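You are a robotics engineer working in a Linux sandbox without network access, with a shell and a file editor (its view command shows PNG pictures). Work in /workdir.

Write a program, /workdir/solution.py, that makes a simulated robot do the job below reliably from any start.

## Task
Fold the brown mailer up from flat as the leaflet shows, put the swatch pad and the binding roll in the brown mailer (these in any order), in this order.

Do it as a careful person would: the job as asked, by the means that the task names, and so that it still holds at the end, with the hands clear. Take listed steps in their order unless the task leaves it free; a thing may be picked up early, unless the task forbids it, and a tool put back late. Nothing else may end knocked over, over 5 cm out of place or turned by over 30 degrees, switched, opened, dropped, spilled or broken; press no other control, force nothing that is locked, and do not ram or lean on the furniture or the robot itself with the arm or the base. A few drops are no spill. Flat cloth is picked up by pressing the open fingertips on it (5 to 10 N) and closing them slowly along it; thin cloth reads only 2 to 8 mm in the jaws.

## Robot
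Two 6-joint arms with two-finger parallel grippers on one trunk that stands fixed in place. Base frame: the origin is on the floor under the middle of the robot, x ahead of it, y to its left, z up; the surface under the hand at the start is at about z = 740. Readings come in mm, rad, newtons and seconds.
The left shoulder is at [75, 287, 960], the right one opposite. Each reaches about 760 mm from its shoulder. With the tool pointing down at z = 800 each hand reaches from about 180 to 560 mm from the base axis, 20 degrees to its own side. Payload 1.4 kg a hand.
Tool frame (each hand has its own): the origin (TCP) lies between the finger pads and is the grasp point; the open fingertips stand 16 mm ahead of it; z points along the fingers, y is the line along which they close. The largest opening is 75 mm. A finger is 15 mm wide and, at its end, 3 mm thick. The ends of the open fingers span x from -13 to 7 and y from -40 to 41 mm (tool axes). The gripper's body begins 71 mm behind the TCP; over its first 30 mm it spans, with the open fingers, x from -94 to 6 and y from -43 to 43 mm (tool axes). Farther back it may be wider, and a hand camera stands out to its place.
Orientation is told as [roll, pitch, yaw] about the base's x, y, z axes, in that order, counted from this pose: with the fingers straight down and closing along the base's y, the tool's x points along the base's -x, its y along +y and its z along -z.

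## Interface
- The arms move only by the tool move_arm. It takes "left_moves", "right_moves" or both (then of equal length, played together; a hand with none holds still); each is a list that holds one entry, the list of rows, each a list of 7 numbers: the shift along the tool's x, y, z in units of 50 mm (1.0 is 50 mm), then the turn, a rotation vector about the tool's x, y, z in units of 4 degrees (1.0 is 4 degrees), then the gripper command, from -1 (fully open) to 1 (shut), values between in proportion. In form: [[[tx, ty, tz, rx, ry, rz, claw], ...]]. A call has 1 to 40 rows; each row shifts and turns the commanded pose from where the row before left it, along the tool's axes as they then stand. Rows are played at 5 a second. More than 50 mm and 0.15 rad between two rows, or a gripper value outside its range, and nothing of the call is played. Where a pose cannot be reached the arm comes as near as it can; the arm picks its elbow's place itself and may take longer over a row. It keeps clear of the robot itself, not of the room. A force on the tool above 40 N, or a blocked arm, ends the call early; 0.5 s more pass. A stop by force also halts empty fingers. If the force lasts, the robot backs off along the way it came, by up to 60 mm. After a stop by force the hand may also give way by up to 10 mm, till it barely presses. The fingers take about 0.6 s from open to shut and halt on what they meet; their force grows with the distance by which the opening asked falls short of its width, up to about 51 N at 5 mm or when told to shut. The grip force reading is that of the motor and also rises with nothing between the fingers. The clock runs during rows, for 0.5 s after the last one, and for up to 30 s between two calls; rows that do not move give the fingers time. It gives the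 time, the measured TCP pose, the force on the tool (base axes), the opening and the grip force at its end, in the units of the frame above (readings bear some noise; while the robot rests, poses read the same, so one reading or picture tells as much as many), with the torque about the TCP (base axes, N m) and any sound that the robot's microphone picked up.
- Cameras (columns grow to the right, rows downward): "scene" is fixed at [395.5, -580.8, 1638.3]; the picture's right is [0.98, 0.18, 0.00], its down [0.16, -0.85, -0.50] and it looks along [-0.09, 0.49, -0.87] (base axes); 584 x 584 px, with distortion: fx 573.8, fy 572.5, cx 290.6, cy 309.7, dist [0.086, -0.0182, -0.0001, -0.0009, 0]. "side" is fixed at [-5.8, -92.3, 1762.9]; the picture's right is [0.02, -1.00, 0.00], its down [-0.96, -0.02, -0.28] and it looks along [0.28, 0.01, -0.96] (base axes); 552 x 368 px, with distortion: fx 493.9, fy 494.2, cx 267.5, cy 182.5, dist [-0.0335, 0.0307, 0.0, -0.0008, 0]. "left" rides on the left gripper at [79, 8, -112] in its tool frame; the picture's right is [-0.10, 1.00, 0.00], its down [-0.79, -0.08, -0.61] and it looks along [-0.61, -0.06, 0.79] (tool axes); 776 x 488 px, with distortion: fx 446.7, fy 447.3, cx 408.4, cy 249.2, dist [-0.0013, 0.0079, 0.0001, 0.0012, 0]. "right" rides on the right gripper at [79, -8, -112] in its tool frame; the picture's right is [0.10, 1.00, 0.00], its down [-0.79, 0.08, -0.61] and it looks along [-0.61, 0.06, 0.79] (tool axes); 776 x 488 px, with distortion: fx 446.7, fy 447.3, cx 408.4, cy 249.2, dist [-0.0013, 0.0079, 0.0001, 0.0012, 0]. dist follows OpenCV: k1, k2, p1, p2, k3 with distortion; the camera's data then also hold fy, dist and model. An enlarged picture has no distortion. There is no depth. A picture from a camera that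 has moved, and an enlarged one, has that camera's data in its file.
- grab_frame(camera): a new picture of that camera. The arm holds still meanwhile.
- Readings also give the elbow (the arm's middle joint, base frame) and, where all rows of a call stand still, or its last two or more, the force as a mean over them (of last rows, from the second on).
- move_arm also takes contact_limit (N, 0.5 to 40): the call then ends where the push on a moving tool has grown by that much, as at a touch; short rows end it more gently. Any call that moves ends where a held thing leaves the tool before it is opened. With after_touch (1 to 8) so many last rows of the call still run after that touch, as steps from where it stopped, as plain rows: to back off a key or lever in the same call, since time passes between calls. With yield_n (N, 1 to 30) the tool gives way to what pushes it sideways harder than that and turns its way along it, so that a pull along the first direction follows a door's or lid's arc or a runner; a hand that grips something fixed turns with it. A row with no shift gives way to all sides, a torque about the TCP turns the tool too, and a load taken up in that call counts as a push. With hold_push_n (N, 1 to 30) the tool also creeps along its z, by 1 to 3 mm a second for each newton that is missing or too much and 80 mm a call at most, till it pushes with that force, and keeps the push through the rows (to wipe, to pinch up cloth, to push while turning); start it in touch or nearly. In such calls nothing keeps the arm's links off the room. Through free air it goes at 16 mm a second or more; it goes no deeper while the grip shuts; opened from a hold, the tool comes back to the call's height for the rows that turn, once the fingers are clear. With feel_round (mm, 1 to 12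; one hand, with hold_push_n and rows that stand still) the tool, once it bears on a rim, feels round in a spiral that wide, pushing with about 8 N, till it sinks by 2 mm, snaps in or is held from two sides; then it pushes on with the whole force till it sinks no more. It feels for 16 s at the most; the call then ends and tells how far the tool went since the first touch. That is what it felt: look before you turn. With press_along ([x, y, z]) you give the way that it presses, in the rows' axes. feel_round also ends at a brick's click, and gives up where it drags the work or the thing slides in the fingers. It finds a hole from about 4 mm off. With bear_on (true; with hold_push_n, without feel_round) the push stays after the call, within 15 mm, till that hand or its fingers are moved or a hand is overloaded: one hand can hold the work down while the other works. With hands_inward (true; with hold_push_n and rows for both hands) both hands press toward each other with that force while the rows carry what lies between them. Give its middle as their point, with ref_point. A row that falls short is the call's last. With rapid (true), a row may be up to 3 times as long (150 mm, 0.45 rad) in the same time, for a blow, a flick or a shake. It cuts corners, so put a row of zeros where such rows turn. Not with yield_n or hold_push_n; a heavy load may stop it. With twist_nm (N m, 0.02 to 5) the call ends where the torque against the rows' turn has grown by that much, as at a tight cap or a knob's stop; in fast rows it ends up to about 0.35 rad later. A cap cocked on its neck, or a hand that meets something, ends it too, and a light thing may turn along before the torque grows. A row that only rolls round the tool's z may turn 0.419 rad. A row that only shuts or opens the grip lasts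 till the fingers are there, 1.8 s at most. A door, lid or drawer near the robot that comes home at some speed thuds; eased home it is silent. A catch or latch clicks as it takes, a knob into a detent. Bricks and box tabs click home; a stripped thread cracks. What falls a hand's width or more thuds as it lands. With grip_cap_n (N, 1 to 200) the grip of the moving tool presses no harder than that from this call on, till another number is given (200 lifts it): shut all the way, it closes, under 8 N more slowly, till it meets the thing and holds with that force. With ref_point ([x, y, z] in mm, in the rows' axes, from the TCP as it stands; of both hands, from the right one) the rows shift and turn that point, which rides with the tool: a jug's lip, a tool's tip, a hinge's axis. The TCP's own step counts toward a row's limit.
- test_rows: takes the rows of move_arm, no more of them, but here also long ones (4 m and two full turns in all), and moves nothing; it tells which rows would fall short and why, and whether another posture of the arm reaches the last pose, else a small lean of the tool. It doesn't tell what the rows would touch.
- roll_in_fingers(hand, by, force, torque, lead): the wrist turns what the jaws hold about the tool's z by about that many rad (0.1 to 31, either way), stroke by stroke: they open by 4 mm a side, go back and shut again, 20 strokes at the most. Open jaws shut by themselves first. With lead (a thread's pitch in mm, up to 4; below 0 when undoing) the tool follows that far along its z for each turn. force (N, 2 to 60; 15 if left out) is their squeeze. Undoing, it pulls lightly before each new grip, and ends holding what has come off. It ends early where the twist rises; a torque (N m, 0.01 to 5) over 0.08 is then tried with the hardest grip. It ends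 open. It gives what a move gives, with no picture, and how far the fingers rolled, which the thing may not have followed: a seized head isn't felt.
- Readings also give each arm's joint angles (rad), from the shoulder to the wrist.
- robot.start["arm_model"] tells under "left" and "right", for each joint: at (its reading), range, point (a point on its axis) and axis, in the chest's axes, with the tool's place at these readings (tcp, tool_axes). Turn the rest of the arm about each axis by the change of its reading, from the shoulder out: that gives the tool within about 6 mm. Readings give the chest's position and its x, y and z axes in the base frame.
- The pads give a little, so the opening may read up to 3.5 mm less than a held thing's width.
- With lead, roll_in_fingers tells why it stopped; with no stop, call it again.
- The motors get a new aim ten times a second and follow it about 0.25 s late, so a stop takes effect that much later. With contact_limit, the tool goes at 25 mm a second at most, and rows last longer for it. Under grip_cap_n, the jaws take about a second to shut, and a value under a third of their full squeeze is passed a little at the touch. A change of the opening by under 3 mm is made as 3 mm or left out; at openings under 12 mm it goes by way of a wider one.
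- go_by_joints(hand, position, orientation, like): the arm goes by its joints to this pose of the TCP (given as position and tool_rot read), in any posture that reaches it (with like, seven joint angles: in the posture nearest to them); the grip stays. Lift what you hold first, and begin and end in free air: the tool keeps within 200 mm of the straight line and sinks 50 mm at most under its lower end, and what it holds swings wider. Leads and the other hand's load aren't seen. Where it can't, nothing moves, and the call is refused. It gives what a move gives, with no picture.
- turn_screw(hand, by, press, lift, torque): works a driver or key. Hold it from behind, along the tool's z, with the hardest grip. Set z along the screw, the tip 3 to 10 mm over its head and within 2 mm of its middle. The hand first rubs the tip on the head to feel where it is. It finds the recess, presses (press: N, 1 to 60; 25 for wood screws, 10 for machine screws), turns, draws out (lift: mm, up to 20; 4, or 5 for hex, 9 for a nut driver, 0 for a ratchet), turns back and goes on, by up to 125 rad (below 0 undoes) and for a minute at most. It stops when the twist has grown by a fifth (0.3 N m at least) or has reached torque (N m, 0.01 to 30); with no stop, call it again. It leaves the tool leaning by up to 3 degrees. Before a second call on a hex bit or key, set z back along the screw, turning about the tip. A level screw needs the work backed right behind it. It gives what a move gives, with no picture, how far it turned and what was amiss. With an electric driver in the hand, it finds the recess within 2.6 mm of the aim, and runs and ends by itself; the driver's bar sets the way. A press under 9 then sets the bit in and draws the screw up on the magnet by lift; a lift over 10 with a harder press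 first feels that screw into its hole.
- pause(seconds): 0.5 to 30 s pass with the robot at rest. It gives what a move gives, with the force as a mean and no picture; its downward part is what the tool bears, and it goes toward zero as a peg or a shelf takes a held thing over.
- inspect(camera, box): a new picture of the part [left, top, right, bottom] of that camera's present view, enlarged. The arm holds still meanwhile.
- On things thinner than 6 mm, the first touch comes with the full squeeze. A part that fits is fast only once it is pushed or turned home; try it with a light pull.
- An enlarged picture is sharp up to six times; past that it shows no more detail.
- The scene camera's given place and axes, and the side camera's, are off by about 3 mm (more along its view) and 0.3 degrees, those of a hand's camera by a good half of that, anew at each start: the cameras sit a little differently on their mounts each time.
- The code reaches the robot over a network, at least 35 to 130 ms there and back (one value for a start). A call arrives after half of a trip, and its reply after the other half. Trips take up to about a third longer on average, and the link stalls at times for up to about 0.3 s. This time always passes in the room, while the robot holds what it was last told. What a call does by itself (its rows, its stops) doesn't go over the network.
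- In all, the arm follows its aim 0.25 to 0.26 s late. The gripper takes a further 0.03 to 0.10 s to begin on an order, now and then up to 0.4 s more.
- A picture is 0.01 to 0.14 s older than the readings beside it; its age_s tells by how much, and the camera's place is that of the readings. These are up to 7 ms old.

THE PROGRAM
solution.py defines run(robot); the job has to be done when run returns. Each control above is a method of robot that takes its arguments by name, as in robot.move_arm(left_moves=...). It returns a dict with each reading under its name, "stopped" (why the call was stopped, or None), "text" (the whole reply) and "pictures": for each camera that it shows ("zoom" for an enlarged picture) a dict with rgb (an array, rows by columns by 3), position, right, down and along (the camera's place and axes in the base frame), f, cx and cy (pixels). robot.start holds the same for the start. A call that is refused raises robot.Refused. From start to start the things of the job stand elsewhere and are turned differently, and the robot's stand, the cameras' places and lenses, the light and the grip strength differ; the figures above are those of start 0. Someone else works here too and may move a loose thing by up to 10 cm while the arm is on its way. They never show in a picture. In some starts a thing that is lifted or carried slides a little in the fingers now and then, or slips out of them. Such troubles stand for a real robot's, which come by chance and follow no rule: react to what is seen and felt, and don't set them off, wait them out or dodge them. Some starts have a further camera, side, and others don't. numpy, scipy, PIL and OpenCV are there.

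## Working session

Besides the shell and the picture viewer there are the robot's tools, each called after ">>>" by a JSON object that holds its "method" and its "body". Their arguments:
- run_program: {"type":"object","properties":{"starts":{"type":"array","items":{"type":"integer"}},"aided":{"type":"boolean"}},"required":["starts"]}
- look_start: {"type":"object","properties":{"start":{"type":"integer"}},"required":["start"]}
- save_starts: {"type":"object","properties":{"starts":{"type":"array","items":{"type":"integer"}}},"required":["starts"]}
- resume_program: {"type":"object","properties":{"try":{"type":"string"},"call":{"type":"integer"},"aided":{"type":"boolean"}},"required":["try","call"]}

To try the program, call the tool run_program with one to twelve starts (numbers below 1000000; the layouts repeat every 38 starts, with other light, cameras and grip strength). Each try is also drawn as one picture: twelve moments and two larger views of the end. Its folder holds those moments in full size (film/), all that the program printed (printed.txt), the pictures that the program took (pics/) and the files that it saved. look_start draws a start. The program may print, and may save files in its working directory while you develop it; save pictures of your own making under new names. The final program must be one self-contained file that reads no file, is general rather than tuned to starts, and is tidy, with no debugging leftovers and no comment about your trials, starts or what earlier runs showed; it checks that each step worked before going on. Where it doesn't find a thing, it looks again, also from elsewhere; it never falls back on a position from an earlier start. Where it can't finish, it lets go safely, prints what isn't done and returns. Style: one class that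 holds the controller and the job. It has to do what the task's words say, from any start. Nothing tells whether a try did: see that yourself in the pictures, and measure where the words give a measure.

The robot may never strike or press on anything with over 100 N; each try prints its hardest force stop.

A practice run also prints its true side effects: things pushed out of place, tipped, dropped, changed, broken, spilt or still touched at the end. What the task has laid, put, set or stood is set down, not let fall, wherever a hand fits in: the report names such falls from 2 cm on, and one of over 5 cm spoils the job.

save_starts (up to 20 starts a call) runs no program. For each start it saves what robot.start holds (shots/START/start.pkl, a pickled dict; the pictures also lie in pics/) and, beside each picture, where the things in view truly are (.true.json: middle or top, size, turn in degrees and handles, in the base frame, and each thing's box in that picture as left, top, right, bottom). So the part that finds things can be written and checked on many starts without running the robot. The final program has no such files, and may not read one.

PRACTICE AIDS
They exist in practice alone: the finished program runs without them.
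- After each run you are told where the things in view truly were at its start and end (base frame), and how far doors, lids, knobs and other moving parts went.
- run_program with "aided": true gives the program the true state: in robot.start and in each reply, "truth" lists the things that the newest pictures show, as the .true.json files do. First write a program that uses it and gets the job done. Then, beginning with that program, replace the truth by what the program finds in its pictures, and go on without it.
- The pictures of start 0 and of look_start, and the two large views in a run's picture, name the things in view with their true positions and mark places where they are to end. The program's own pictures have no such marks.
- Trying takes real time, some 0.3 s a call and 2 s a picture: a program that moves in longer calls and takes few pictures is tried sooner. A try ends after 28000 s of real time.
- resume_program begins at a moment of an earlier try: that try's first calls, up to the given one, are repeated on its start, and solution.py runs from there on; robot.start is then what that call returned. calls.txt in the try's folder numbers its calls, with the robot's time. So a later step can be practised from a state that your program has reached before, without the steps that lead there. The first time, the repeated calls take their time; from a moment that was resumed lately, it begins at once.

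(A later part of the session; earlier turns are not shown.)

```bash
cd /workdir; cat src/a_head.py src/b_arm.py
```

```text
"""Folds the mailer up from its flat blank and packs the swatch pad and the binding roll.

Lengths are in mm, forces in N and angles in degrees, except for joint angles. Moves are
written in the mailer's frame: u toward the lid, v toward the moving hand's own side, z up.
"""
import re
from collections import namedtuple
from contextlib import suppress
from functools import lru_cache, partial
from itertools import product

import cv2
import numpy as np
from scipy.optimize import least_squares
from scipy.spatial import ConvexHull, cKDTree
from scipy.spatial.transform import Rotation

HANDS = ('left', 'right')
SIDE = {'left': 1, 'right': -1}
TABLE = 740.0
TABLE_COLOUR, CARD_COLOUR = (82, 102, 123), (184, 154, 119)
CARD = 2.8
JAWS = 75.0
UP = np.array([0.0, 0.0, 1.0])
TIP = (0, 0, 16)
FINGERS_DOWN = np.diag([-1.0, 1.0, -1.0])

# The arm: link lengths, joint ranges, the motors' stiffness (N m / rad) and the joints' sag
# beyond the motors (degrees / N m).
UPPER_ARM, FOREARM, FOREARM_KINK, WRIST = 264.0, 252.2, 0.2408, 74.0
WRIST_TO_TCP = np.array([43.8, 0.0, 166.4])
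JOINT_MIN = np.array([-2.58, -1.53, 0.035, -1.535, -1.535, -2.059])
JOINT_MAX = np.array([2.58, 2.05, 3.05, 1.535, 1.535, 2.059])
STIFFNESS = np.array([300.0, 330.0, 400.0, 17.0, 15.0, 9.0])
SAG = np.array([0.07, 0.075, 0.02, 0.55, 0.7, 0.7])

# A hand may not come nearer to the robot than this x while it is below this z.
CHEST_FRONT, CHEST_TOP = 162.0, 876.0

# The likely size of each error of an arm: joint zeros, sag and play of the joints,
# turn and shift of the arm's foot, turn and shift of the hand's camera.
ARM_ERRORS = np.r_[[2.5] * 6, 1e-3, 0.02, 0.03, 0.2, 0.25, 0.2, [1e-3] * 3, 0.3, 0.2, 0.2,
                   1, 1, 0.4, 6, 6, 5, [0.2] * 3, 1.5, 1.5, 2]

# The places, and the tool's yaw, roll and lean, from which the hands view the flat blank.
SURVEY = (((-30, 150, 170), (0, 0, -5)), ((0, 160, 110), (0, -12, 20)),
          ((-10, 120, 100), (0, 35, 10)), ((40, 120, 120), (40, 45, -10)),
          ((0, 140, 150), (35, 10, 0)), ((10, 90, 120), (-10, 20, 35)),
          ((-10, 140, 150), (-45, 0, 5)), ((-40, 110, 100), (-80, -15, 30)),
          ((0, 130, 120), (-95, -45, 5)), ((40, 140, 110), (-90, 20, 0)),
          ((20, 170, 170), (-85, 0, -10)))

# How a hand sweeps an ear in: the ear's angle, the tool's yaw, roll and lean, and the place of
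# the fingertips along and up the ear.
EAR_PATHS = {
    ('left', 'back'): ((-44, 77, 40, -18, 52, 39), (0, 36, 50, -4, 48, 36), (50, 30, 57, 6, 43, 25),
                       (100, 24, 52, 22, 40, 24), (158, 37, 52, 30, 41, 23)),
    ('right', 'back'): ((-40, 91, 41, -18, 52, 41), (0, 83, 31, -13, 48, 39),
                        (50, 72, 29, -19, 43, 25), (100, 38, 51, -4, 40, 24),
                        (158, 37, 52, 30, 41, 23)),
    ('left', 'front'): ((-32, 79, 7, -39, 50, 24), (0, 66, 21, -34, 47, 22),
                        (50, 33, 26, -33, 43, 22), (100, 53, 23, -34, 40, 23),
                        (158, 62, 3, -41, 41, 22)),
    ('right', 'front'): ((-32, -98, -33, 34, 51, 22), (0, -107, -44, 31, 48, 22),
                         (50, -111, -36, 34, 43, 22), (100, -64, 18, 42, 41, 22),
                         (158, -86, 16, 48, 41, 22))}

# From where the right hand looks for the things: x, how far right of the mailer, yaw and lean.
LOOKOUTS = ((390, 290, 90, -25), (330, 330, 0, -12), (400, 400, 60, -10), (290, 230, 90, -15),
            (450, 300, 110, -10))

# Where a fingertip may press on the flat blank to drag it.
DRAG_SPOTS = ((-93, 92), (-90, 130), (-35, 132), (0, 92), (35, 132), (92, 130), (93, 92))

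# The things to pack, in the order in which they go in: length, width and height.
ROLL, PAD = 'binding roll', 'swatch pad'
THINGS = {ROLL: (54, 54, 32), PAD: (93, 53, 25)}

# One waypoint: the tool point `ref` goes to `point`, and the tool pushes there with `push`.
Step = namedtuple('Step', 'point turn opening push ref speed rows',
                  defaults=(None, None, (0, 0, 0), TIP, 30, 1))
Order = namedtuple('Order', 'place turn opening')
Push = namedtuple('Push', 'force ref')
NO_PUSH = Push(np.zeros(3), np.zeros(3))
Panel = namedtuple('Panel', 'parent hinge axis corners')
View = namedtuple('View', 'position axes focal centre dist colour card table')
Edges = namedtuple('Edges', 'chosen flat pixels across')
Fit = namedtuple('Fit', 'view pose angles edges pose_doubt angle_doubt')


class Trouble(Exception):
    """A step did not work."""


def vec(*values):
    return np.array(values, float)


def spin(vector):
    """The rotation matrix of a rotation vector in degrees."""
    return cv2.Rodrigues(np.radians(np.asarray(vector, float)))[0]


def spin_of(matrix):
    return Rotation.from_matrix(matrix).as_rotvec(degrees=True)


def tool(yaw, roll=0, lean=0):
    """Fingers down, then leaned toward the camera, rolled toward the +y finger and yawed."""
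    return spin((0, 0, yaw)) @ spin((-roll, 0, 0)) @ spin((0, -lean, 0)) @ FINGERS_DOWN


OVERVIEW = Step((-70, 220, 150), tool(-20, 5, 8))
BOX_VIEW = Step((-20, 185, 165), tool(-90), JAWS)


def drawn_back(step, far, up):
    """The step, taken back along the fingers and raised."""
    return step._replace(point=step.point - far * step.turn[:, 2] + up * UP)


def blend(x, table):
    """Interpolates the rows of a table whose first column is x."""
    table = np.array(table, float)
    return np.array([np.interp(x, table[:, 0], column) for column in table[:, 1:].T])


def subdivide(orders):
    """The orders, with more put between them wherever one row of move_arm would be too long."""
    close = orders[:1]
    for last, order in zip(orders, orders[1:]):
        shift, swing = order.place - last.place, spin_of(last.turn.T @ order.turn)
        count = int(max(np.linalg.norm(shift) / 49, np.linalg.norm(swing) / 8.5)) + 1
        close += [Order(last.place + shift * part, last.turn @ spin(swing * part), order.opening)
                  for part in np.arange(1, count) / count] + [order]
    return close


def row_between(last, order):
    return np.r_[(order.place - last.place) @ last.turn / 50, spin_of(last.turn.T @ order.turn) / 4,
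                 np.clip(1 - 2 * order.opening / JAWS, -1, 1)].round(7).tolist()


def inside(corners, points):
    """Which points lie in a convex polygon."""
    edges = np.roll(corners, -1, 0) - corners
    sides = (edges[:, 0] * (points[..., None, 1] - corners[:, 1])
             - edges[:, 1] * (points[..., None, 0] - corners[:, 0]))
    return (sides >= 0).all(-1) | (sides <= 0).all(-1)


def mailer_panels():
    """The panels of the flat blank, each with the hinge that joins it to its parent."""
    def across(*half):
        return np.array(half + tuple((u, -v) for u, v in half[::-1]), float)

    panels = {
        'floor': Panel(None, None, None, across((-64, 103.3), (64, 103.3))),
        'front': Panel('floor', (-64, 0), (0, 1), across((-122, 101.4), (-64, 101.4))),
        'back': Panel('floor', (64, 0), (0, -1), across((64, 101.4), (122, 101.4))),
        'lid': Panel('back', (122, 0), (0, -1), across((122, 93), (247, 93))),
        'tuck': Panel('lid', (247, 0), (0, -1),
                      across((247, 88), (278, 88), (288, 85), (295.5, 77), (299, 65)))}
    ear = [(67, 100), (120, 100), (117.7, 135), (104, 161), (70, 161), (67, 157)]
    wing = [(126, 92), (129, 104), (138, 117), (155, 129.5), (178, 142), (223, 142), (240, 92)]
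    for hand, s in SIDE.items():
        for name, parent, hinge, corners in (
                ('front ear', 'front', 100, [(-u, v) for u, v in ear]),
                ('back ear', 'back', 100, ear),
                ('wing', 'lid', 92, wing),
                ('outer', 'floor', 103.3,
                 [(-65.4, 103.3), (65.4, 103.3), (65.4, 161.3), (-65.4, 161.3)]),
                ('top', f'{hand} outer', 161.3,
                 [(-65.4, 161.3), (65.4, 161.3), (62, 168), (-62, 168)]),
                ('inner', f'{hand} top', 168, [(-62, 168), (62, 168), (58.7, 225), (-58.7, 225)]),
                ('back tab', f'{hand} inner', 225,
                 [(22, 225), (47, 225), (45.5, 228), (23.5, 228)]),
                ('front tab', f'{hand} inner', 225,
                 [(-22, 225), (-47, 225), (-45.5, 228), (-23.5, 228)])):
            panels[f'{hand} {name}'] = Panel(parent, (0, s * hinge), (s, 0),
                                             np.array(corners) * (1.0, s))
    return panels


PANELS = mailer_panels()


def fold(angles):
    """Each panel's turn and shift from the flat blank, for the given crease angles."""
    frames = {'floor': (np.eye(3), np.zeros(3))}
    for name, panel in list(PANELS.items())[1:]:
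        turn = spin(vec(*panel.axis, 0) * angles.get(name, 0))
        hinge = vec(*panel.hinge, CARD / 2)
        parent_turn, parent_shift = frames[panel.parent]
        frames[name] = parent_turn @ turn, parent_shift + parent_turn @ (hinge - turn @ hinge)
    return frames


def touch(names, angles, spot, turn):
    """Where the tip is when the shut fingers bear on the panels' outside, over a flat spot."""
    back = np.arange(66.0)
    half = np.interp(back, (0, 10, 25, 45, 65), (2.5, 4, 7, 14, 22))
    finger = np.vstack([np.c_[x, y, -back] for x in (5.5 + 0 * back, -6 - back)
                        for y in (half, -half)])
    panel_turn, panel_shift = fold(angles)[names[0]]
    finger = finger @ turn.T @ panel_turn + (*spot, 0)
    over = np.any([inside(PANELS[name].corners, finger) for name in names], 0)
    return panel_turn @ (*spot, -finger[over, 2].max()) + panel_shift


class MailerJob:
    """The controller of both arms and the job that they do."""

    def __init__(self, robot):
        self.robot = robot
        self.reading = robot.start
        self.errors = {hand: np.zeros(len(ARM_ERRORS)) for hand in HANDS}
        self.order, self.aim, self.push, self.mount = {}, {}, {}, {}
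        self.opening = {hand: JAWS for hand in HANDS}
        self.pose = np.zeros(3)
        self.angles = {}
        self.clicks = 0
        self.things = {}
        self.table = self.clutter = None
        for hand in HANDS:
            self.take_stock(hand)
            view, (place, turn) = view_of(robot.start['pictures'][hand]), self.read_pose(hand)
            self.mount[hand] = (view.position - place) @ turn, view.axes @ turn

    # ---- Kinematics

    @staticmethod
    def shoulder(hand):
        return vec(60, 300 * SIDE[hand], 960)

    def forward(self, hand, q):
        """The TCP's place and turn, and a point on each joint's axis with that axis."""
        heading = spin((0, 0, np.degrees(q[0])))
        out, across = heading[:, 0], heading[:, 1]
        shoulder = self.shoulder(hand) + 20 * out
        elbow = shoulder + UPPER_ARM * (np.sin(q[1]) * out + np.cos(q[1]) * UP)
        bend = q[1] + q[2] - FOREARM_KINK
        wrist = elbow + FOREARM * (np.sin(bend) * out + np.cos(bend) * UP)
        pitched = heading @ spin((0, np.degrees(q[1:4].sum()) - 90, 0))
        flange = wrist + WRIST * pitched[:, 0]
        turn = (pitched @ spin((0, 0, np.degrees(q[4]))) @ spin((-np.degrees(q[5]), 0, 0))
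                @ spin((0, 90, 0)))
        points = np.array([self.shoulder(hand), shoulder, elbow, wrist, flange, flange])
        axes = np.array([UP, across, across, across, pitched[:, 2], -turn[:, 2]])
        return flange + turn @ WRIST_TO_TCP, turn, points, axes

    def inverse(self, hand, place, turn):
        """The joint angles of a pose, and how far (mm) it lies inside the arm's reach."""
        flange = place - turn @ WRIST_TO_TCP - self.shoulder(hand)
        heading = np.arctan2(flange[1], flange[0])
        out = vec(np.cos(heading), np.sin(heading), 0)
        across = vec(-out[1], out[0], 0)
        pitch = np.arctan2(-turn[2, 2], turn[:, 2] @ out)
        ahead = np.cos(pitch) * out - np.sin(pitch) * UP
        above = np.sin(pitch) * out + np.cos(pitch) * UP
        wrist = flange - WRIST * ahead - 20 * out
        span = np.linalg.norm(wrist)
        bend = np.arccos(np.clip((span ** 2 - UPPER_ARM ** 2 - FOREARM ** 2)
                                 / (2 * UPPER_ARM * FOREARM), -1, 1))
        lift = (np.arctan2(wrist @ out, wrist[2])
                - np.arctan2(FOREARM * np.sin(bend), UPPER_ARM + FOREARM * np.cos(bend)))
        elbow = bend + FOREARM_KINK
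        q = vec(heading, lift, elbow, pitch - lift - elbow + np.pi / 2,
                np.arcsin(np.clip(turn[:, 2] @ across, -1, 1)),
                np.arctan2(-turn[:, 1] @ above, -turn[:, 0] @ above))
        room = 200 * np.minimum(q - JOINT_MIN, JOINT_MAX - q).min()
        return q, min(room, UPPER_ARM + FOREARM - span)

    def posture(self, hand, place, turn, push=NO_PUSH):
        """A pose's joint angles, and the joints' torques from the arm's weight and from a push."""
        q = self.inverse(hand, place, turn)[0]
        _, _, points, axes = self.forward(hand, q)

        def torques(at, force):
            return (np.cross(at - points, force) * axes).sum(1) / 1000

        weight = sum(torques(centre, -9.81 * mass * UP) * (np.arange(6) < joints)
                     for centre, mass, joints in ((points[2], 1.0, 2), (points[3], 0.8, 3),
                                                  (points[4], 0.4, 4),
                                                  (place + turn @ (-44, 0, -120), 1.0, 6)))
        return q, weight, torques(place + turn @ push.ref, push.force)

    def corrected(self, hand, posture, errors):
        """Where the tool truly is when the motors read this posture."""
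        q, weight, effort = posture
        load = weight - effort
        off = errors[:6] + (SAG + errors[6:12]) * load + errors[12:18] * np.tanh(load / 0.05)
        place, turn, _, _ = self.forward(hand, q + np.radians(off))
        foot, tilt = self.shoulder(hand), spin(errors[18:21])
        return foot + tilt @ (place - foot) + errors[21:24], tilt @ turn

    def order_for(self, hand, place, turn, push):
        """The pose to order so that the soft arm truly gets there and pushes with that force."""
        order_place, order_turn = place, turn
        for _ in range(3):
            posture = self.posture(hand, order_place, order_turn, push)
            got_place, got_turn = self.corrected(hand, posture, self.errors[hand])
            order_place = order_place + place - got_place
            order_turn = turn @ got_turn.T @ order_turn
        q, room = self.inverse(hand, order_place, order_turn)
        order_place, order_turn, _, _ = self.forward(
            hand, np.clip(q + posture[2] / STIFFNESS, JOINT_MIN, JOINT_MAX))
        too_near = max(-chest_gap(order_place, order_turn), 0)
        if room < 0 or too_near > 30:
            raise Trouble(f'the {hand} hand cannot reach {place.round()}')
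        return order_place + (too_near, 0, 0), order_turn

    # ---- Readings

    def read_pose(self, hand):
        turn = Rotation.from_euler('xyz', self.reading[f'{hand}_tool_rot']).as_matrix()
        return vec(*self.reading[f'{hand}_position']), turn @ FINGERS_DOWN

    def true_pose(self, hand):
        return self.corrected(hand, self.posture(hand, *self.read_pose(hand), self.push[hand]),
                              self.errors[hand])

    def take_stock(self, hand):
        """Plans the hand's next move from where it stands now."""
        self.push[hand] = NO_PUSH
        self.order[hand] = Order(*self.read_pose(hand), self.opening[hand])
        self.aim[hand] = self.true_pose(hand)

    def frame(self, hand, pose=None):
        """The origin and axes of the mailer's frame, and the mirror for this hand's side."""
        x, y, yaw = self.pose if pose is None else pose
        mirror = np.diag([1.0, SIDE[hand], 1.0])
        return vec(x, y, TABLE), spin((0, 0, yaw)) @ mirror, mirror

    def tip(self, hand, ref=TIP):
        """Where a point of the tool is in the mailer's frame."""
        origin, axes, mirror = self.frame(hand)
        place, turn = self.true_pose(hand)
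        return (place + turn @ mirror @ ref - origin) @ axes

    def width(self, hand):
        return self.reading[f'{hand}_grip_width']

    def bearing(self, hand):
        """How hard the tool presses down."""
        return self.reading[f'{hand}_wrist_force'][2]

    # ---- Moves

    def target(self, hand, step, pose=None):
        """The TCP's place and turn in the base frame at a step."""
        origin, axes, mirror = self.frame(hand, pose)
        turn = self.aim[hand][1] if step.turn is None else axes @ step.turn @ mirror
        return origin + axes @ step.point - turn @ mirror @ step.ref, turn

    def room(self, hand, steps, pose=None):
        """How far (mm) the worst of these steps lies inside the arm's reach."""
        return min(self.inverse(hand, *self.target(hand, step, pose))[1] for step in steps)

    def row(self, hand, place, turn, opening, push=NO_PUSH):
        """Takes this as the hand's new aim, and gives the order that leads there."""
        order = Order(*self.order_for(hand, place, turn, push), opening)
        self.aim[hand], self.opening[hand], self.push[hand] = (place, turn), opening, push
        return order

    def straight(self, hand, steps):
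        """The orders that go through the steps on straight lines."""
        _, axes, mirror = self.frame(hand)
        rows = []
        for step in steps:
            ref = mirror @ step.ref
            (place, turn), opening, push = self.aim[hand], self.opening[hand], self.push[hand].force
            goal_place, goal_turn = self.target(hand, step)
            start = place + turn @ ref
            shift, swing = goal_place + goal_turn @ ref - start, spin_of(turn.T @ goal_turn)
            spread = 0 if step.opening is None else step.opening - opening
            extra = axes @ step.push - push
            count = int(np.ceil(max(step.rows, np.linalg.norm(shift) / step.speed,
                                    np.linalg.norm(swing) / 7, np.linalg.norm(extra) / 8)))
            for part in np.arange(1, count + 1) / count:
                now = turn @ spin(swing * part)
                rows.append(self.row(hand, start + shift * part - now @ ref, now,
                                     opening + spread * part, Push(push + extra * part, ref)))
        return rows

    def play(self, orders, carrying=False, **options):
        """Plays each hand's orders, and takes them up again where a mere brush has ended them."""
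        moving = list(orders)
        for _ in range(8):
            stop, orders = self.send(orders, options)
            if not stop:
                return
            meant = {hand: orders.get(hand) or [self.order[hand]] for hand in HANDS}
            for hand in HANDS:
                self.order[hand] = Order(*self.read_pose(hand), self.order[hand].opening)
            if carrying or 'held thing' not in stop:
                break
            self.note('brush')
            orders = {hand: some[:1] + some for hand, some in meant.items()}
        for hand in HANDS:
            if hand in moving:
                self.take_stock(hand)
            else:
                self.send({hand: meant[hand][-1:] * 3}, {})
        raise Trouble(f'a move ended early ({stop})')

    def send(self, orders, options):
        """Calls move_arm; if it stops, tells why and which orders are left."""
        rows = {hand: subdivide([self.order[hand], *some]) for hand, some in orders.items()}
        count = max(map(len, rows.values()))
        rows = {hand: some + some[-1:] * (count - len(some)) for hand, some in rows.items()}
        for first in range(0, count - 1, 40):
            self.reading = self.robot.move_arm(**options, **{
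                f'{hand}_moves': [list(map(row_between, some[first:first + 40], some[first + 1:]))]
                for hand, some in rows.items()})
            self.clicks += self.reading['text'].count('click')
            stop = self.reading['stopped'] or ''.join(key for key in self.reading if 'reach' in key)
            if stop:
                reached = first + int((re.findall(r'row (\d+)', stop) or [1])[0])
                return stop, {hand: some[reached:] for hand, some in rows.items()}
        self.order.update({hand: some[-1] for hand, some in rows.items()})
        return None, {}

    def move(self, hand, *steps, **options):
        self.play({hand: self.straight(hand, steps)}, **options)

    def grip(self, hand, opening, **options):
        """Opens or shuts the fingers in one go, with the arm held still."""
        self.opening[hand] = opening
        self.play({hand: [self.order[hand]._replace(opening=opening)] * 4}, **options)

    def land(self, hand, step):
        """Lowers the tool till it bears on what lies near a step; tells how much higher that is."""
        self.move(hand, drawn_back(step, 0, 18), drawn_back(step, 0, 14))
        free = self.bearing(hand)
        for height in np.arange(11, -8, -2.5):
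            self.move(hand, drawn_back(step, 0, height))
            if self.bearing(hand) > free + 6:
                break
        return self.tip(hand, step.ref)[2] - step.point[2]

    def lack(self, hand, step):
        """The further push that would bring the soft arm to this step's point."""
        _, axes, mirror = self.frame(hand)
        place, turn, points, hinges = self.forward(hand, self.inverse(hand, *self.aim[hand])[0])
        levers = np.cross(hinges, place + turn @ mirror @ step.ref - points) @ axes
        give = levers.T * (1 / STIFFNESS + np.radians(SAG)) @ levers / 1000
        return np.linalg.solve(give + 0.2 * np.eye(3), step.point - self.tip(hand, step.ref))

    def follow(self, hand, *legs):
        """Moves leg by leg against the card's spring, and adds the push that has been lacking."""
        extra = np.zeros(3)
        for leg in legs:
            self.move(hand, *(step._replace(push=step.push + extra) for step in leg))
            self.note(f'leg {leg[-1].point.round()} {(leg[-1].push + extra).round()}')
            extra += np.clip(0.75 * self.lack(hand, leg[-1]), -5, 5)
            extra *= 16 / max(np.linalg.norm(extra), 16)

    def swing(self, hand, step):
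        """The orders that turn the joints evenly to a step, through free air."""
        start = self.inverse(hand, *self.aim[hand])[0]
        goal = self.inverse(hand, *self.target(hand, step))[0]
        path = [self.forward(hand, q)[:2] for q in np.linspace(start, goal, 9)]
        length = sum(max(np.linalg.norm(b[0] - a[0]) / 42,
                         np.linalg.norm(spin_of(a[1].T @ b[1])) / 7.5)
                     for a, b in zip(path, path[1:]))
        opening = self.opening[hand] if step.opening is None else step.opening
        return [self.row(hand, *self.forward(hand, q)[:2], opening)
                for q in np.linspace(start, goal, int(length) + 2)[1:]]

    def travel(self, hand, *steps, **options):
        self.play({hand: [row for step in steps for row in self.swing(hand, step)]}, **options)

    def wait(self, seconds):
        self.reading = self.robot.pause(seconds=seconds)
```

```bash
cd /workdir; cat src/e_pack.py src/harness.py src/fine.py
```

```text
    # ---- Finding and carrying the things

    def right_step(self, point, yaw, roll, lean, opening, **more):
        """A step of the right hand, for a point and a yaw in the base frame."""
        origin, axes, _ = self.frame('right')
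        return Step((point - origin) @ axes, tool(self.pose[2] - yaw, roll, lean), opening, **more)

    def grasp(self, name, pose, lean, twist=0, roll=0, slack=12):
        """The step at which the open fingers of the right hand stand round a thing at a pose."""
        _, width, height = THINGS[name]
        level = TABLE + height / 2 + 1 + CARD * self.in_box(pose) + abs(roll) / 2
        return self.right_step(vec(*pose[:2], level), pose[2] + twist, roll, lean, width + slack,
                               ref=(0, 0, 8))

    def in_box(self, pose):
        u, v, _ = (pose - self.pose) @ spin((0, 0, self.pose[2]))
        return abs(u) < 50 and abs(v) < 85

    def glance(self, names, centre, far):
        """Notes where the right hand now sees these things; gives the view and the scores."""
        view, scores = self.sight('right', self.shoot('right')), {}
        for name, least in names.items():
            pose, scores[name] = seek_thing(view, name, centre, far)
            self.saw(name, pose, scores[name])
            if scores[name] > least:
                self.things[name] = pose
        return view, scores

    def find_things(self, names, least_views=1):
        """Looks over the table and into the mailer till these things are found; gives the views."""
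        stands = [self.right_step(vec(x, self.pose[1] - far, TABLE + 170), yaw, 0, lean, JAWS)
                  for x, far, yaw, lean in LOOKOUTS]
        stands.insert(2 if self.angles else len(stands), BOX_VIEW)
        best, views = dict.fromkeys(names, 0.3), []
        for stand in stands:
            self.fly(stand)
            view, scores = self.glance(best, (390, self.pose[1] - 220), 310)
            best = {name: max(best[name], scores[name]) for name in names}
            views.append(view)
            if min(best.values()) > 0.6 and len(views) >= least_views:
                break
        for name in names:
            if best[name] <= 0.3:
                raise Trouble(f'the {name} is not to be seen')
        return views

    def footprint(self, name):
        return moved(FOOTPRINTS[name], self.things[name])

    def surroundings(self, but=None):
        """Points on all that stands up from the table, but for one thing."""
        card = card_points(self.pose, self.angles)
        return cKDTree(np.vstack(
            [card[card[:, 2] > TABLE + 8], piled(self.clutter, (15, 35, 55))]
            + [piled(self.footprint(name), (12, THINGS[name][2])) for name in THINGS if name != but]))

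    def strain(self, hand, step, around, pose=None):
        """How near the hand comes to its reach, the chest or anything else, at and over a step."""
        balls, radii = hand_balls(step.opening)
        place, turn = self.target(hand, step, pose)
        room = min(self.inverse(hand, place + up * UP, turn)[1] for up in (0, 85))
        chest = chest_gap(place, turn)
        near = around.query(piled(place + balls @ turn.T, (0, 30, 60, 85)), distance_upper_bound=62)[0]
        gaps = vec(room / 2, chest, (near.reshape(4, -1) - radii).min())
        return (np.maximum(16 - gaps, 0) ** 2).sum() + 1000 * (room < 10 or chest < 3)

    def rate_spots(self, name, poses, taken):
        """How badly a thing would fit at each pose, between these points and the table's edges."""
        points = np.array([moved(FOOTPRINTS[name][::2], pose) for pose in poses])
        slack = np.minimum(taken.query(points + 12 * UP, distance_upper_bound=30)[0],
                           inset(self.table, points)).min(1)
        return np.maximum(22 - slack, 0) ** 2

    def free_spots(self, name, needed, wish):
        """The poses near a wished place at which a thing is out of the way, each with its cost."""
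        poses = lattice((220, 12), (220, 12), (90, 30)) + (*wish[:2], 30)
        poses = poses[(poses[:, 0] > 215)
                      & (np.linalg.norm(poses[:, :2] - self.shoulder('right')[:2], axis=1) < 540)]
        taken = cKDTree(np.vstack([self.surroundings(name).data, needed + 12 * UP]))
        costs = (2 * self.rate_spots(name, poses, taken)
                 + np.linalg.norm(poses[:, :2] - wish[:2], axis=1) / 3)
        return [(costs[best], poses[best]) for best in costs.argsort()[:150]]

    def box_spots(self, name):
        """Poses for a thing in the mailer, each with its cost; the roll goes in the far half."""
        spots = lattice((6, 6), (50 if name == PAD else 8, 8), (60, 15))
        spots += (-3, 0 if name == PAD else 50, 30)
        poses = spots @ spin((0, 0, self.pose[2])).T + self.pose
        costs = self.rate_spots(name, poses, self.surroundings(name))
        return [(costs[best], poses[best]) for best in costs.argsort()[:150]]

    def plan_carry(self, name, spots):
        """The least awkward way to one of the spots: the hand's lean, its grip and the goal."""
        around, pose, plans = self.surroundings(name), self.things[name], []
        grips = list(product((0, -180), (0, -12, 12), (21, 13)) if name == PAD
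                     else product(range(-60, 121, 15), [0], (21, 13)))
        for lean in (0, 12, 21, 29, 36):
            takes = [self.strain('right', self.grasp(name, pose, lean, twist, roll, slack), around)
                     + max(abs(pose[2] + twist - 30) - 80, 0) ** 2 / 4 + 5 * (abs(roll) + 21 - slack)
                     for twist, roll, slack in grips]
            puts = [cost + self.strain('right', self.grasp(name, goal, lean), around)
                    for cost, goal in spots]
            plans.append((min(takes) + min(puts) + lean, lean, grips[np.argmin(takes)],
                          spots[np.argmin(puts)][1]))
        cost, *plan = min(plans)
        self.note(f'plan {cost:.0f} {plan}')
        if cost >= 1000:
            raise Trouble(f'the {name} is out of reach')
        return plan

    def round_lid(self, start, end):
        """The steps that lead the right hand from one step to another, clear of a standing lid."""
        def aside(step):
            u, v, z = step.point
            return [self.within_reach('right', step._replace(point=vec(u - 12 * (u < 20), out, z)))
                    for out in np.arange(v + 60, 280, 60) if u > -60]

        if self.angles.get('back', 0) < 45:
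            return [end]
        return [*aside(start), *aside(end)[::-1], end]

    def fly(self, step):
        """Brings the empty right hand to a step, or as near to it as it reaches."""
        _, axes, mirror = self.frame('right')
        here = Step(self.tip('right'), axes.T @ self.aim['right'][1] @ mirror)
        self.travel('right', *self.round_lid(here, self.within_reach('right', step)))

    def approach(self, name, find_spots):
        """Brings the open hand over a thing; gives the steps that take and put it, and the goal."""
        for _ in range(4):
            lean, grip, goal = self.plan_carry(name, find_spots())
            believed = self.things[name]
            self.fly(drawn_back(self.grasp(name, believed, min(lean, 15), grip[0], 0, 21), 80, 10))
            if self.glance({name: 0.4}, believed, 120)[1][name] <= 0.4:
                self.find_things([name])
                continue
            change = self.things[name] - believed
            change[2] = (change[2] + 90) % 180 - 90 if name == PAD else 0
            if np.linalg.norm(change) < 15:
                pose = vec(*self.things[name][:2], believed[2] + change[2])
                return self.grasp(name, pose, lean, *grip), self.grasp(name, goal, lean), goal
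        raise Trouble(f'the hand does not get over the {name}')

    def set_down(self, step):
        """Lowers what the right hand holds till it stands, lets go and draws the hand away."""
        step = step._replace(opening=None)
        self.move('right', drawn_back(step, 0, 10)._replace(speed=15),
                  step._replace(push=-2 * UP, speed=3), step._replace(push=-2 * UP), carrying=True)
        self.note('down')
        if self.tip('right', step.ref)[2] > step.point[2] + 18:
            raise Trouble('something is in the way')
        self.grip('right', self.width('right') + 12, grip_cap_n=200)
        self.move('right', drawn_back(step, 0, 30)._replace(speed=10), drawn_back(step, 0, 75))

    def carry(self, name, find_spots, height):
        """Takes a thing, lifts it that high, sets it down at a spot and looks if it lies there."""
        take, put, goal = self.approach(name, find_spots)
        start, end = (drawn_back(step, 0, height)._replace(opening=0) for step in (take, put))
        there, back = self.round_lid(start, end), self.round_lid(end, start)
        self.move('right', drawn_back(take, 0, 40), take._replace(speed=8), take)
        self.note('at')
        if self.tip('right', take.ref)[2] > take.point[2] + 9:
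            raise Trouble(f'the fingers have come down on the {name}')
        self.grip('right', 0, grip_cap_n=25)
        self.note('grip')
        if not 20 < self.width('right') < THINGS[name][1] + 8:
            raise Trouble(f'the {name} is not between the fingers')
        try:
            self.move('right', start._replace(speed=12), carrying=True)
            self.travel('right', *there, carrying=True)
            self.note('over')
            self.set_down(put)
        except Trouble:
            if self.opening['right'] == 0 and self.width('right') > 20:
                self.move('right', Step(vec(*self.tip('right')[:2], start.point[2])), carrying=True)
                self.travel('right', *back, carrying=True)
                self.set_down(take)
            raise
        self.things[name] = goal * (1, 1, name == PAD)
        self.move('right', self.within_reach('right', drawn_back(put, 60, 40)))
        if self.glance({name: 0.3}, goal, 40)[1][name] <= 0.3:
            raise Trouble(f'the {name} is not where it was put')

    def try_carry(self, name, find_spots, height):
        try:
            self.carry(name, find_spots, height)
        except Trouble as trouble:
            self.note(f'TROUBLE {trouble}')
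            self.grip('right', JAWS, grip_cap_n=200)
            self.withdraw('right')
            self.find_things(THINGS)

    # ---- Making room

    def way_to(self, goal):
        """The poses through which the mailer slides to a goal."""
        length = np.linalg.norm((goal - self.pose) * (1, 1, 3))
        return np.linspace(self.pose, goal, int(length / 15) + 2)[1:]

    def drawback(self, pose):
        """How badly a pose suits the folding, the way there included."""
        x, y, yaw = pose
        way = np.linspace(self.pose, pose, 4)[1:]
        reach = ((x - 417) / 14) ** 2 + ((y - 130) / 95) ** 4 + ((yaw - 8.5 - y / 70) / 4) ** 2
        clutter = (nearness(HIGH_SWEEP, pose, self.clutter, 15).sum()
                   + sum(nearness(BLANK, each, self.clutter, 8).sum() for each in way))
        overhang = np.maximum(12 - inset(self.table, moved(FOOTING, pose)), 0)
        in_the_way = sum(any(nearness(area, each, self.footprint(name), 9).any() for area, each
                             in ((LOW_SWEEP, pose), (BLANK, way[0]), (BLANK, way[1])))
                         for name in THINGS)
        return (reach + clutter / 25 + (overhang ** 2).sum() / 30 + in_the_way
                + np.linalg.norm((pose - self.pose) * (1, 1, 3)) / 300)

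    def clear_way(self, *areas):
        """Moves the things off these areas of the table, as far as there is room elsewhere."""
        needed = np.vstack(areas)
        for name in [*THINGS] * 3:
            def spots():
                return self.free_spots(name, needed, self.things[name])

            blocking = cKDTree(needed).query(self.footprint(name))[0].min() < 9
            if blocking and spots()[0][0] < 600:
                self.try_carry(name, spots, 42)

    def slide(self, steps, goal):
        """Slides the mailer to a pose under the fingertips that stand on it at these steps."""
        orders, pushes = {hand: [] for hand in steps}, {}
        for hand, step in steps.items():
            course = self.target(hand, step, goal)[0] - self.target(hand, step)[0]
            pushes[hand] = 3 * course @ self.frame(hand)[1] / max(np.linalg.norm(course), 8) - 8 * UP
        for self.pose in (self.pose, *self.way_to(goal), goal):
            for hand, step in steps.items():
                orders[hand] += self.straight(hand, [step._replace(push=pushes[hand])])
        self.play(orders)
        for _ in range(2):
            self.note('slid')
            for hand, step in steps.items():
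                pushes[hand] += np.clip(self.lack(hand, step) * (1, 1, 0), -3, 3)
            self.play({hand: self.straight(hand, [step._replace(push=pushes[hand], rows=3)])
                       for hand, step in steps.items()})
        self.note('slid')

    def drag(self, goal):
        """Drags the flat blank to a pose with the shut fingers of both hands."""
        around = self.surroundings()
        options = [Step(vec(*spot, CARD + lean / 10), tool(yaw, 0, lean), 0) for spot in DRAG_SPOTS
                   for yaw in (0, -30, -60, -90) for lean in (10, 22, 34)]

        def awkwardness(hand, step):
            return sum(self.strain(hand, step, around, pose) - step.point[1] / 10 + 500 * (
                inset(self.table, self.frame(hand, pose)[0] + self.frame(hand, pose)[1] @ step.point)
                < 15) for pose in (self.pose, goal))

        steps = {hand: min(options, key=partial(awkwardness, hand)) for hand in HANDS}
        self.note(f'drag {goal} {[(s.point, round(awkwardness(h, s))) for h, s in steps.items()]}')
        self.play({hand: self.swing(hand, drawn_back(step, 0, 75)) for hand, step in steps.items()})
        steps = {hand: drawn_back(step, 0, self.land(hand, step)) for hand, step in steps.items()}
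        self.slide(steps, goal)
        self.play({hand: self.straight(hand, [step._replace(push=-5 * UP, rows=2),
                                              drawn_back(step, 0, 12)._replace(speed=6),
                                              drawn_back(step, 0, 80)])
                   for hand, step in steps.items()})
        self.play({hand: self.swing(hand, self.within_reach(hand, OVERVIEW)) for hand in HANDS})
        self.look('left', far=120)

    def make_room(self):
        """Learns where everything is, and brings the blank to where both hands can fold it."""
        views = self.survey()
        self.park('left')
        views += self.find_things(THINGS, 3)
        self.table, self.clutter = map_table(
            views, np.vstack([moved(BLANK.data, self.pose), *map(self.footprint, THINGS)]))

    def place_blank(self):
        for attempt in range(5):
            goal = min(lattice((21, 7), (120, 10), (5, 2.5)) + (410, 135, 10.5), key=self.drawback)
            self.note(f'pose {self.pose} {self.drawback(self.pose):.1f} goal {goal} {self.drawback(goal):.1f}')
            if self.drawback(self.pose) < self.drawback(goal) + 1.2 + attempt:
                return self.clear_way(moved(LOW_SWEEP.data, self.pose))
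            self.clear_way(moved(LOW_SWEEP.data, goal),
                           *(moved(BLANK.data, pose) for pose in self.way_to(goal)))
            self.drag(goal)
        raise Trouble('the blank does not follow the fingers')

    # ---- The job

    def break_creases(self):
        self.park('right')
        self.bend('left', 'front', 12, self.crease_wall, 'front')
        self.bend('left', 'back', 9, self.crease_wall, 'back')
        self.park('left')

    def lift_back(self):
        self.hold('right', (-26, 55), (-100, -50, 8), 0)
        self.bend('left', 'back', 45, self.lift_lid)

    def raise_back(self):
        self.bend('left', 'back', 82, self.raise_back_wall)
        self.unhold('right')

    def raise_front(self):
        self.hold('left', (16, 40), (-10, 0, 34), pull=(-3, 0))
        self.bend('right', 'front', 76, self.raise_front_wall)

    def fold_ears(self, hand):
        for wall in ('back', 'front'):
            self.bend(hand, f'{hand} {wall} ear', 72, self.fold_ear, wall)

    def fold_left_ears(self):
        self.unhold('left')
        self.hold('right', (15, 40), (-32, 0, 42))
        self.review('left')
        self.fold_ears('left')
        self.bend('left', 'front', 80, self.square_front_wall)

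    def raise_right_side(self):
        self.unhold('right')
        self.hold('left', (8, 36), (-20, 0, 36))
        self.find_things(THINGS)
        self.clear_way(moved(LOW_SWEEP.data, self.pose))
        self.fly(OVERVIEW)
        self.bend('right', 'right outer', 25, self.raise_side)

    def hand_over(self):
        """Slides the box to where the right hand reaches into it, and takes the left hand away."""
        if self.pose[1] > 130:
            goal = vec(self.pose[0], 115, self.pose[2])
            self.clear_way(moved(PACKING_ROOM, goal))
            self.fly(Step((-70, 330, 150), OVERVIEW.turn))
            self.slide({'left': Step(vec(*self.tip('left')))}, goal)
        self.unhold('left')
        self.look('left', far=120)
        self.travel('left', self.within_reach('left', Step((-70, 310, 170), OVERVIEW.turn)))
        self.review('right')

    def pack(self, name):
        """Puts a thing in the mailer; from an awkward place, by way of a handier one."""
        def spots():
            handy = self.free_spots(name, card_points(self.pose, self.angles), self.pose - (60, 230, 0))
            return self.box_spots(name) + [(cost + 400 * 3 ** attempt, pose) for cost, pose in handy]

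        for attempt in range(6):
            self.try_carry(name, spots, 82)
            if self.in_box(self.things[name]):
                return
        raise Trouble(f'the {name} does not get into the mailer')

    def leave(self):
        """Takes the right hand clear, and looks whether both things lie in the mailer."""
        self.travel('right', self.within_reach('right', BOX_VIEW))
        self.glance(dict.fromkeys(THINGS, 0.3), self.pose, 110)

    def steps(self):
        return {'finding the mailer and the things': self.make_room,
                'placing the blank': self.place_blank,
                'breaking the creases of the front and back wall': self.break_creases,
                'lifting the lid': self.lift_back,
                'raising the back wall': self.raise_back,
                'raising the front wall': self.raise_front,
                'folding the right ears in': partial(self.fold_ears, 'right'),
                'folding the left ears in': self.fold_left_ears,
                'raising the left side': partial(self.bend, 'left', 'left outer', 25, self.raise_side),
                'locking the left side': partial(self.close_side, 'left'),
                'raising the right side': self.raise_right_side,
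                'locking the right side': partial(self.close_side, 'right'),
                'bringing the box into reach': self.hand_over,
                **{f'packing the {name}': partial(self.pack, name) for name in THINGS},
                'checking the contents': self.leave}

    def stages(self):
        return list(self.steps().values())

    def note(self, text):
        pass

    def saw(self, *a):
        pass
import pickle, glob, builtins, time, traceback, os
np.set_printoptions(precision=1,suppress=True,linewidth=200)
def print(*a):
    with open('notes.txt','a') as f: builtins.print(*a,file=f)
TN={'tuck flap':'tuck','front wall':'front','back wall':'back','lid':'lid'}
for _s in HANDS:
    for _n,_k in [('outer wall','outer'),('wall top','top'),('inner wall','inner'),('front ear','front ear'),('back ear','back ear'),('lid wing','wing')]: TN[f'{_s} {_n}']=f'{_s} {_k}'
MID={'floor':(0,0),'back':(92.9,0),'front':(-92.9,0),'lid':(184.3,0)}
for _s,_k in SIDE.items(): MID.update({_s+' back ear':(91.8,128.4*_k),_s+' front ear':(-91.8,128.4*_k),_s+' inner':(0,196.4*_k),_s+' outer':(0,132.4*_k),_s+' top':(0,164.8*_k),_s+' wing':(186.1,113.4*_k)})
def short(n): return n if ' ' not in n else n[0].upper()+''.join(w[0] for w in n.split()[1:])
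def truth_of(truth):
    C={};an={}
    for t in truth or []:
        if t['name'].startswith('brown') and 'centre' in t:
            n=TN.get(t['name'][13:],'floor');C[n]=t['centre']
            if 'now' in t: an[n]=t['now']
            if n=='floor': fl=t
    return C,an
def plain(x):
    if hasattr(x,'_fields'): return {'__nt':type(x).__name__,'v':[plain(a) for a in x]}
    if isinstance(x,dict): return {k:plain(v) for k,v in x.items()}
    if isinstance(x,(list,tuple)): return type(x)(plain(v) for v in x)
    return x.copy() if isinstance(x,np.ndarray) else x
def unplain(x):
    if isinstance(x,dict): return globals()[x['__nt']](*map(unplain,x['v'])) if '__nt' in x else {k:unplain(v) for k,v in x.items()}
    if isinstance(x,(list,tuple)): return type(x)(unplain(v) for v in x)
    return x
class Spy:
    def __init__(s,robot): s.r=robot;s.start=robot.start;s.angles={};s.C={};s.T={};s.feed(robot.start)
    def feed(s,r):
        if r.get('truth'):
            s.C,an=truth_of(r['truth']);s.angles.update(an);s.T.update({t['name']:t for t in r['truth']})
        return r
    def pose(s):
        F=fold(s.angles);ks=[k for k in MID if k in s.C and abs((F[k][0]@vec(*MID[k],1.4)+F[k][1])[2]+740-s.C[k][2])<2.5]
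        if len(ks)<3: return None
        a=np.array([(F[k][0]@vec(*MID[k],1.4)+F[k][1])[:2] for k in ks]);b=np.array([s.C[k][:2] for k in ks]);a0,b0=a-a.mean(0),b-b.mean(0)
        y=np.degrees(np.arctan2((a0[:,0]*b0[:,1]-a0[:,1]*b0[:,0]).sum(),(a0*b0).sum()))
        return np.r_[b.mean(0)-spin((0,0,y))[:2,:2]@a.mean(0),y]
    def __getattr__(s,n):
        f=getattr(s.r,n);return (lambda **k:s.feed(f(**k))) if callable(f) else f
class Dev(MailerJob):
    gauge=None;use_truth=False
    def __init__(s,robot):
        if robot.start['clock']>0: robot.start={**robot.start,**robot.pause(seconds=.5),'pictures':pickle.load(open('/workdir/shots/0/start.pkl','rb'))['pictures']}
        super().__init__(Spy(robot));s.log=[];s.states={};s.hand='left';s.seen={}
    KEEP=('stages','lastpic','robot','reading','log','states','seen')
    def checkpoint(s,i):
        s.states[i]=dict({k:plain(v) for k,v in s.__dict__.items() if k not in s.KEEP and not callable(v)},_spy=(dict(s.robot.angles),dict(s.robot.T)),_clock=s.reading['clock'],_pos=[s.read_pose(h)[0] for h in HANDS])
        pickle.dump(s.states,open('states.pkl','wb'));print(f'== stage {i} at {s.reading["clock"]:.1f}')
    def restore(s,t0):
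        for f in sorted(glob.glob('/workdir/runs/*/states.pkl'))[::-1]:
            S=pickle.load(open(f,'rb'))
            for i,d in sorted(S.items()):
                if abs(d['_clock']-t0)<2.5 and sum(np.linalg.norm(p-s.read_pose(h)[0]) for p,h in zip(d['_pos'],HANDS))<3:
                    s.__dict__.update({k:unplain(v) for k,v in d.items() if k[0]!='_' and k!='use_truth'});s.robot.angles={**d['_spy'][0],**s.robot.angles};s.robot.T={**d['_spy'][1],**s.robot.T}
                    s.order={h:Order(*o[:2],s.opening[h]) for h,o in s.order.items()};s.states={k:v for k,v in S.items() if k<i};print('resumed',f,i);return i
        raise SystemExit('no state')
    def picture(s,c):
        s.lastpic=super().picture(c);return s.lastpic
    def shoot(s,hand):
        shot=super().shoot(hand);p=s.lastpic;v=s.sight(hand,shot)
        s.log.append(dict(cam=hand,pic=p,tag=f"{s.reading['clock']:.0f}",posture=shot[0],mount=shot[1][:2],view=v[:2],pose=s.pose.copy(),angles=dict(s.angles),tpose=s.tpose(),tangles=dict(s.robot.angles),T=dict(s.robot.T),clock=s.reading['clock'],reading={k:v for k,v in s.reading.items() if k not in('pictures','text','truth')}))
        return shot
    def tpose(s):
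        t=s.robot.pose()
        return t if t is None or s.gauge is None else s.gauged(t)
    def gauged(s,t): return (t-s.gauge[0])@spin((0,0,s.gauge[1][2]-s.gauge[0][2])).T+s.gauge[1]
    def saw(s,name,pose,score):
        t=s.robot.T.get(name);e=''
        if t and s.gauge is not None:
            e=pose-s.gauged(vec(*t['centre'][:2],t.get('yaw',0)));e[2]=(e[2]+90)%180-90 if name==PAD else 0;e=f"err{e.round().astype(int)} z{t['centre'][2]:.0f}"+f" tilt{t.get('tilt')}"*bool(t.get('tilt'))
        print(f'   saw{len(s.log)-1} {name[-4:]} {pose.round().astype(int)} {score:.2f} {e}')
    def play(s,rows,**k):
        s.hand=list(rows)[0];super().play(rows,**k)
    def survey(s):
        t=time.process_time();r=super().survey();tp=s.robot.pose()
        if tp is not None: s.gauge=tp,s.pose.copy()
        print('survey',s.pose,'gauge',None if tp is None else s.pose-tp,'cpu',round(time.process_time()-t));return r
    def note(s,text):
        h=s.hand;_,ax,_=s.frame(h);an=s.robot.angles;tp=s.tpose()
        ch=' '.join(f'{short(k)}={v:.0f}' for k,v in an.items() if abs(v-s.seen.get(k,0))>=1.5);s.seen.update({k:v for k,v in an.items() if abs(v-s.seen.get(k,0))>=1.5})
        mv='' if tp is None or np.abs((tp-s.pose)/(2.5,2.5,1)).max()<1 else f'M{np.r_[(tp-s.pose)[:2]@spin((0,0,tp[2]))[:2,:2],tp[2]-s.pose[2]].round().astype(int)}'
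        if s.robot.C.get('floor',(0,0,0))[2]>743: mv+=f" UP{s.robot.C['floor'][2]-741:.0f}"
        err=(s.true_pose(h)[0]+s.true_pose(h)[1]@TIP-s.aim[h][0]-s.aim[h][1]@TIP)@ax
        f=lambda a:','.join(f'{x:.0f}' for x in a)
        o=vec(*s.reading[HANDS[h=='left']+'_wrist_force'])
        if np.linalg.norm(o)>28 or 8<np.linalg.norm(o)<11: mv+=f' H({f(o)})'
        print(f"[{s.reading['clock']:.0f}] {text}: {h[0]}({f(s.tip(h))}) e({f(err)}) F({f(vec(*s.reading[h+'_wrist_force'])@ax)}) g{s.width(h):.0f}/{s.reading[h+'_finger_force']:.0f} {ch} {mv} {'CLICK'*s.reading['text'].count('click')}".replace('-0,','0,').replace('-0)','0)'))
    def look(s,hand,*creases,**k):
        f=super().look(hand,*creases,**k);s.hand=hand;s.log[-1].update(creases=creases,k=k);tp=s.tpose()
        s.note(f"look{len(s.log)-1} n{len(f.edges.chosen)} a{agreement(*f[:3]):.2f} "+' '.join(f'{short(c)}:{s.angles[c]:.0f}/{s.robot.angles.get(c,0):.0f}' for c in creases))
        return f
def run(robot):
    t0=robot.start['clock'];j=Dev(robot);first=j.restore(t0) if t0>0 else 0
    try:
        setup(j)
        for i,st in enumerate(j.stages()):
            if first<=i<=LAST: j.checkpoint(i);st()
        j.checkpoint(min(LAST+1,i+1))
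    except Exception as e:
        tb=traceback.extract_tb(e.__traceback__);print('EXC',type(e).__name__,str(e)[:200],[f'{t.name}:{t.lineno}' for t in tb[1:]][:6])
        for j.hand in HANDS: j.note('end')
    pickle.dump(plain(j.log),open('log.pkl','wb'))
def use_fine(j):
    def fine(t):
        a=j.robot.angles;h=j.hand;_,ax,m=j.frame(h);R=ax.T@j.true_pose(h)[1]@m
        f=lambda a:','.join(f'{x:.0f}' for x in a)
        print(f"{t}({f(j.tip(h))})r{np.degrees(np.arcsin(-R[1,2])):.0f} F({f(vec(*j.reading[h+'_wrist_force'])@ax)}) g{j.width(h):.0f}/{j.reading[h+'_finger_force']:.0f} "+' '.join(f'{c}{a.get(k,0):.0f}' for c,k in zip(('o','t','i','fe','be','F','B'),(h+' outer',h+' top',h+' inner',h+' front ear',h+' back ear','front','back'))),'CLICK'*j.reading['text'].count('click'))
    j.note=fine
```

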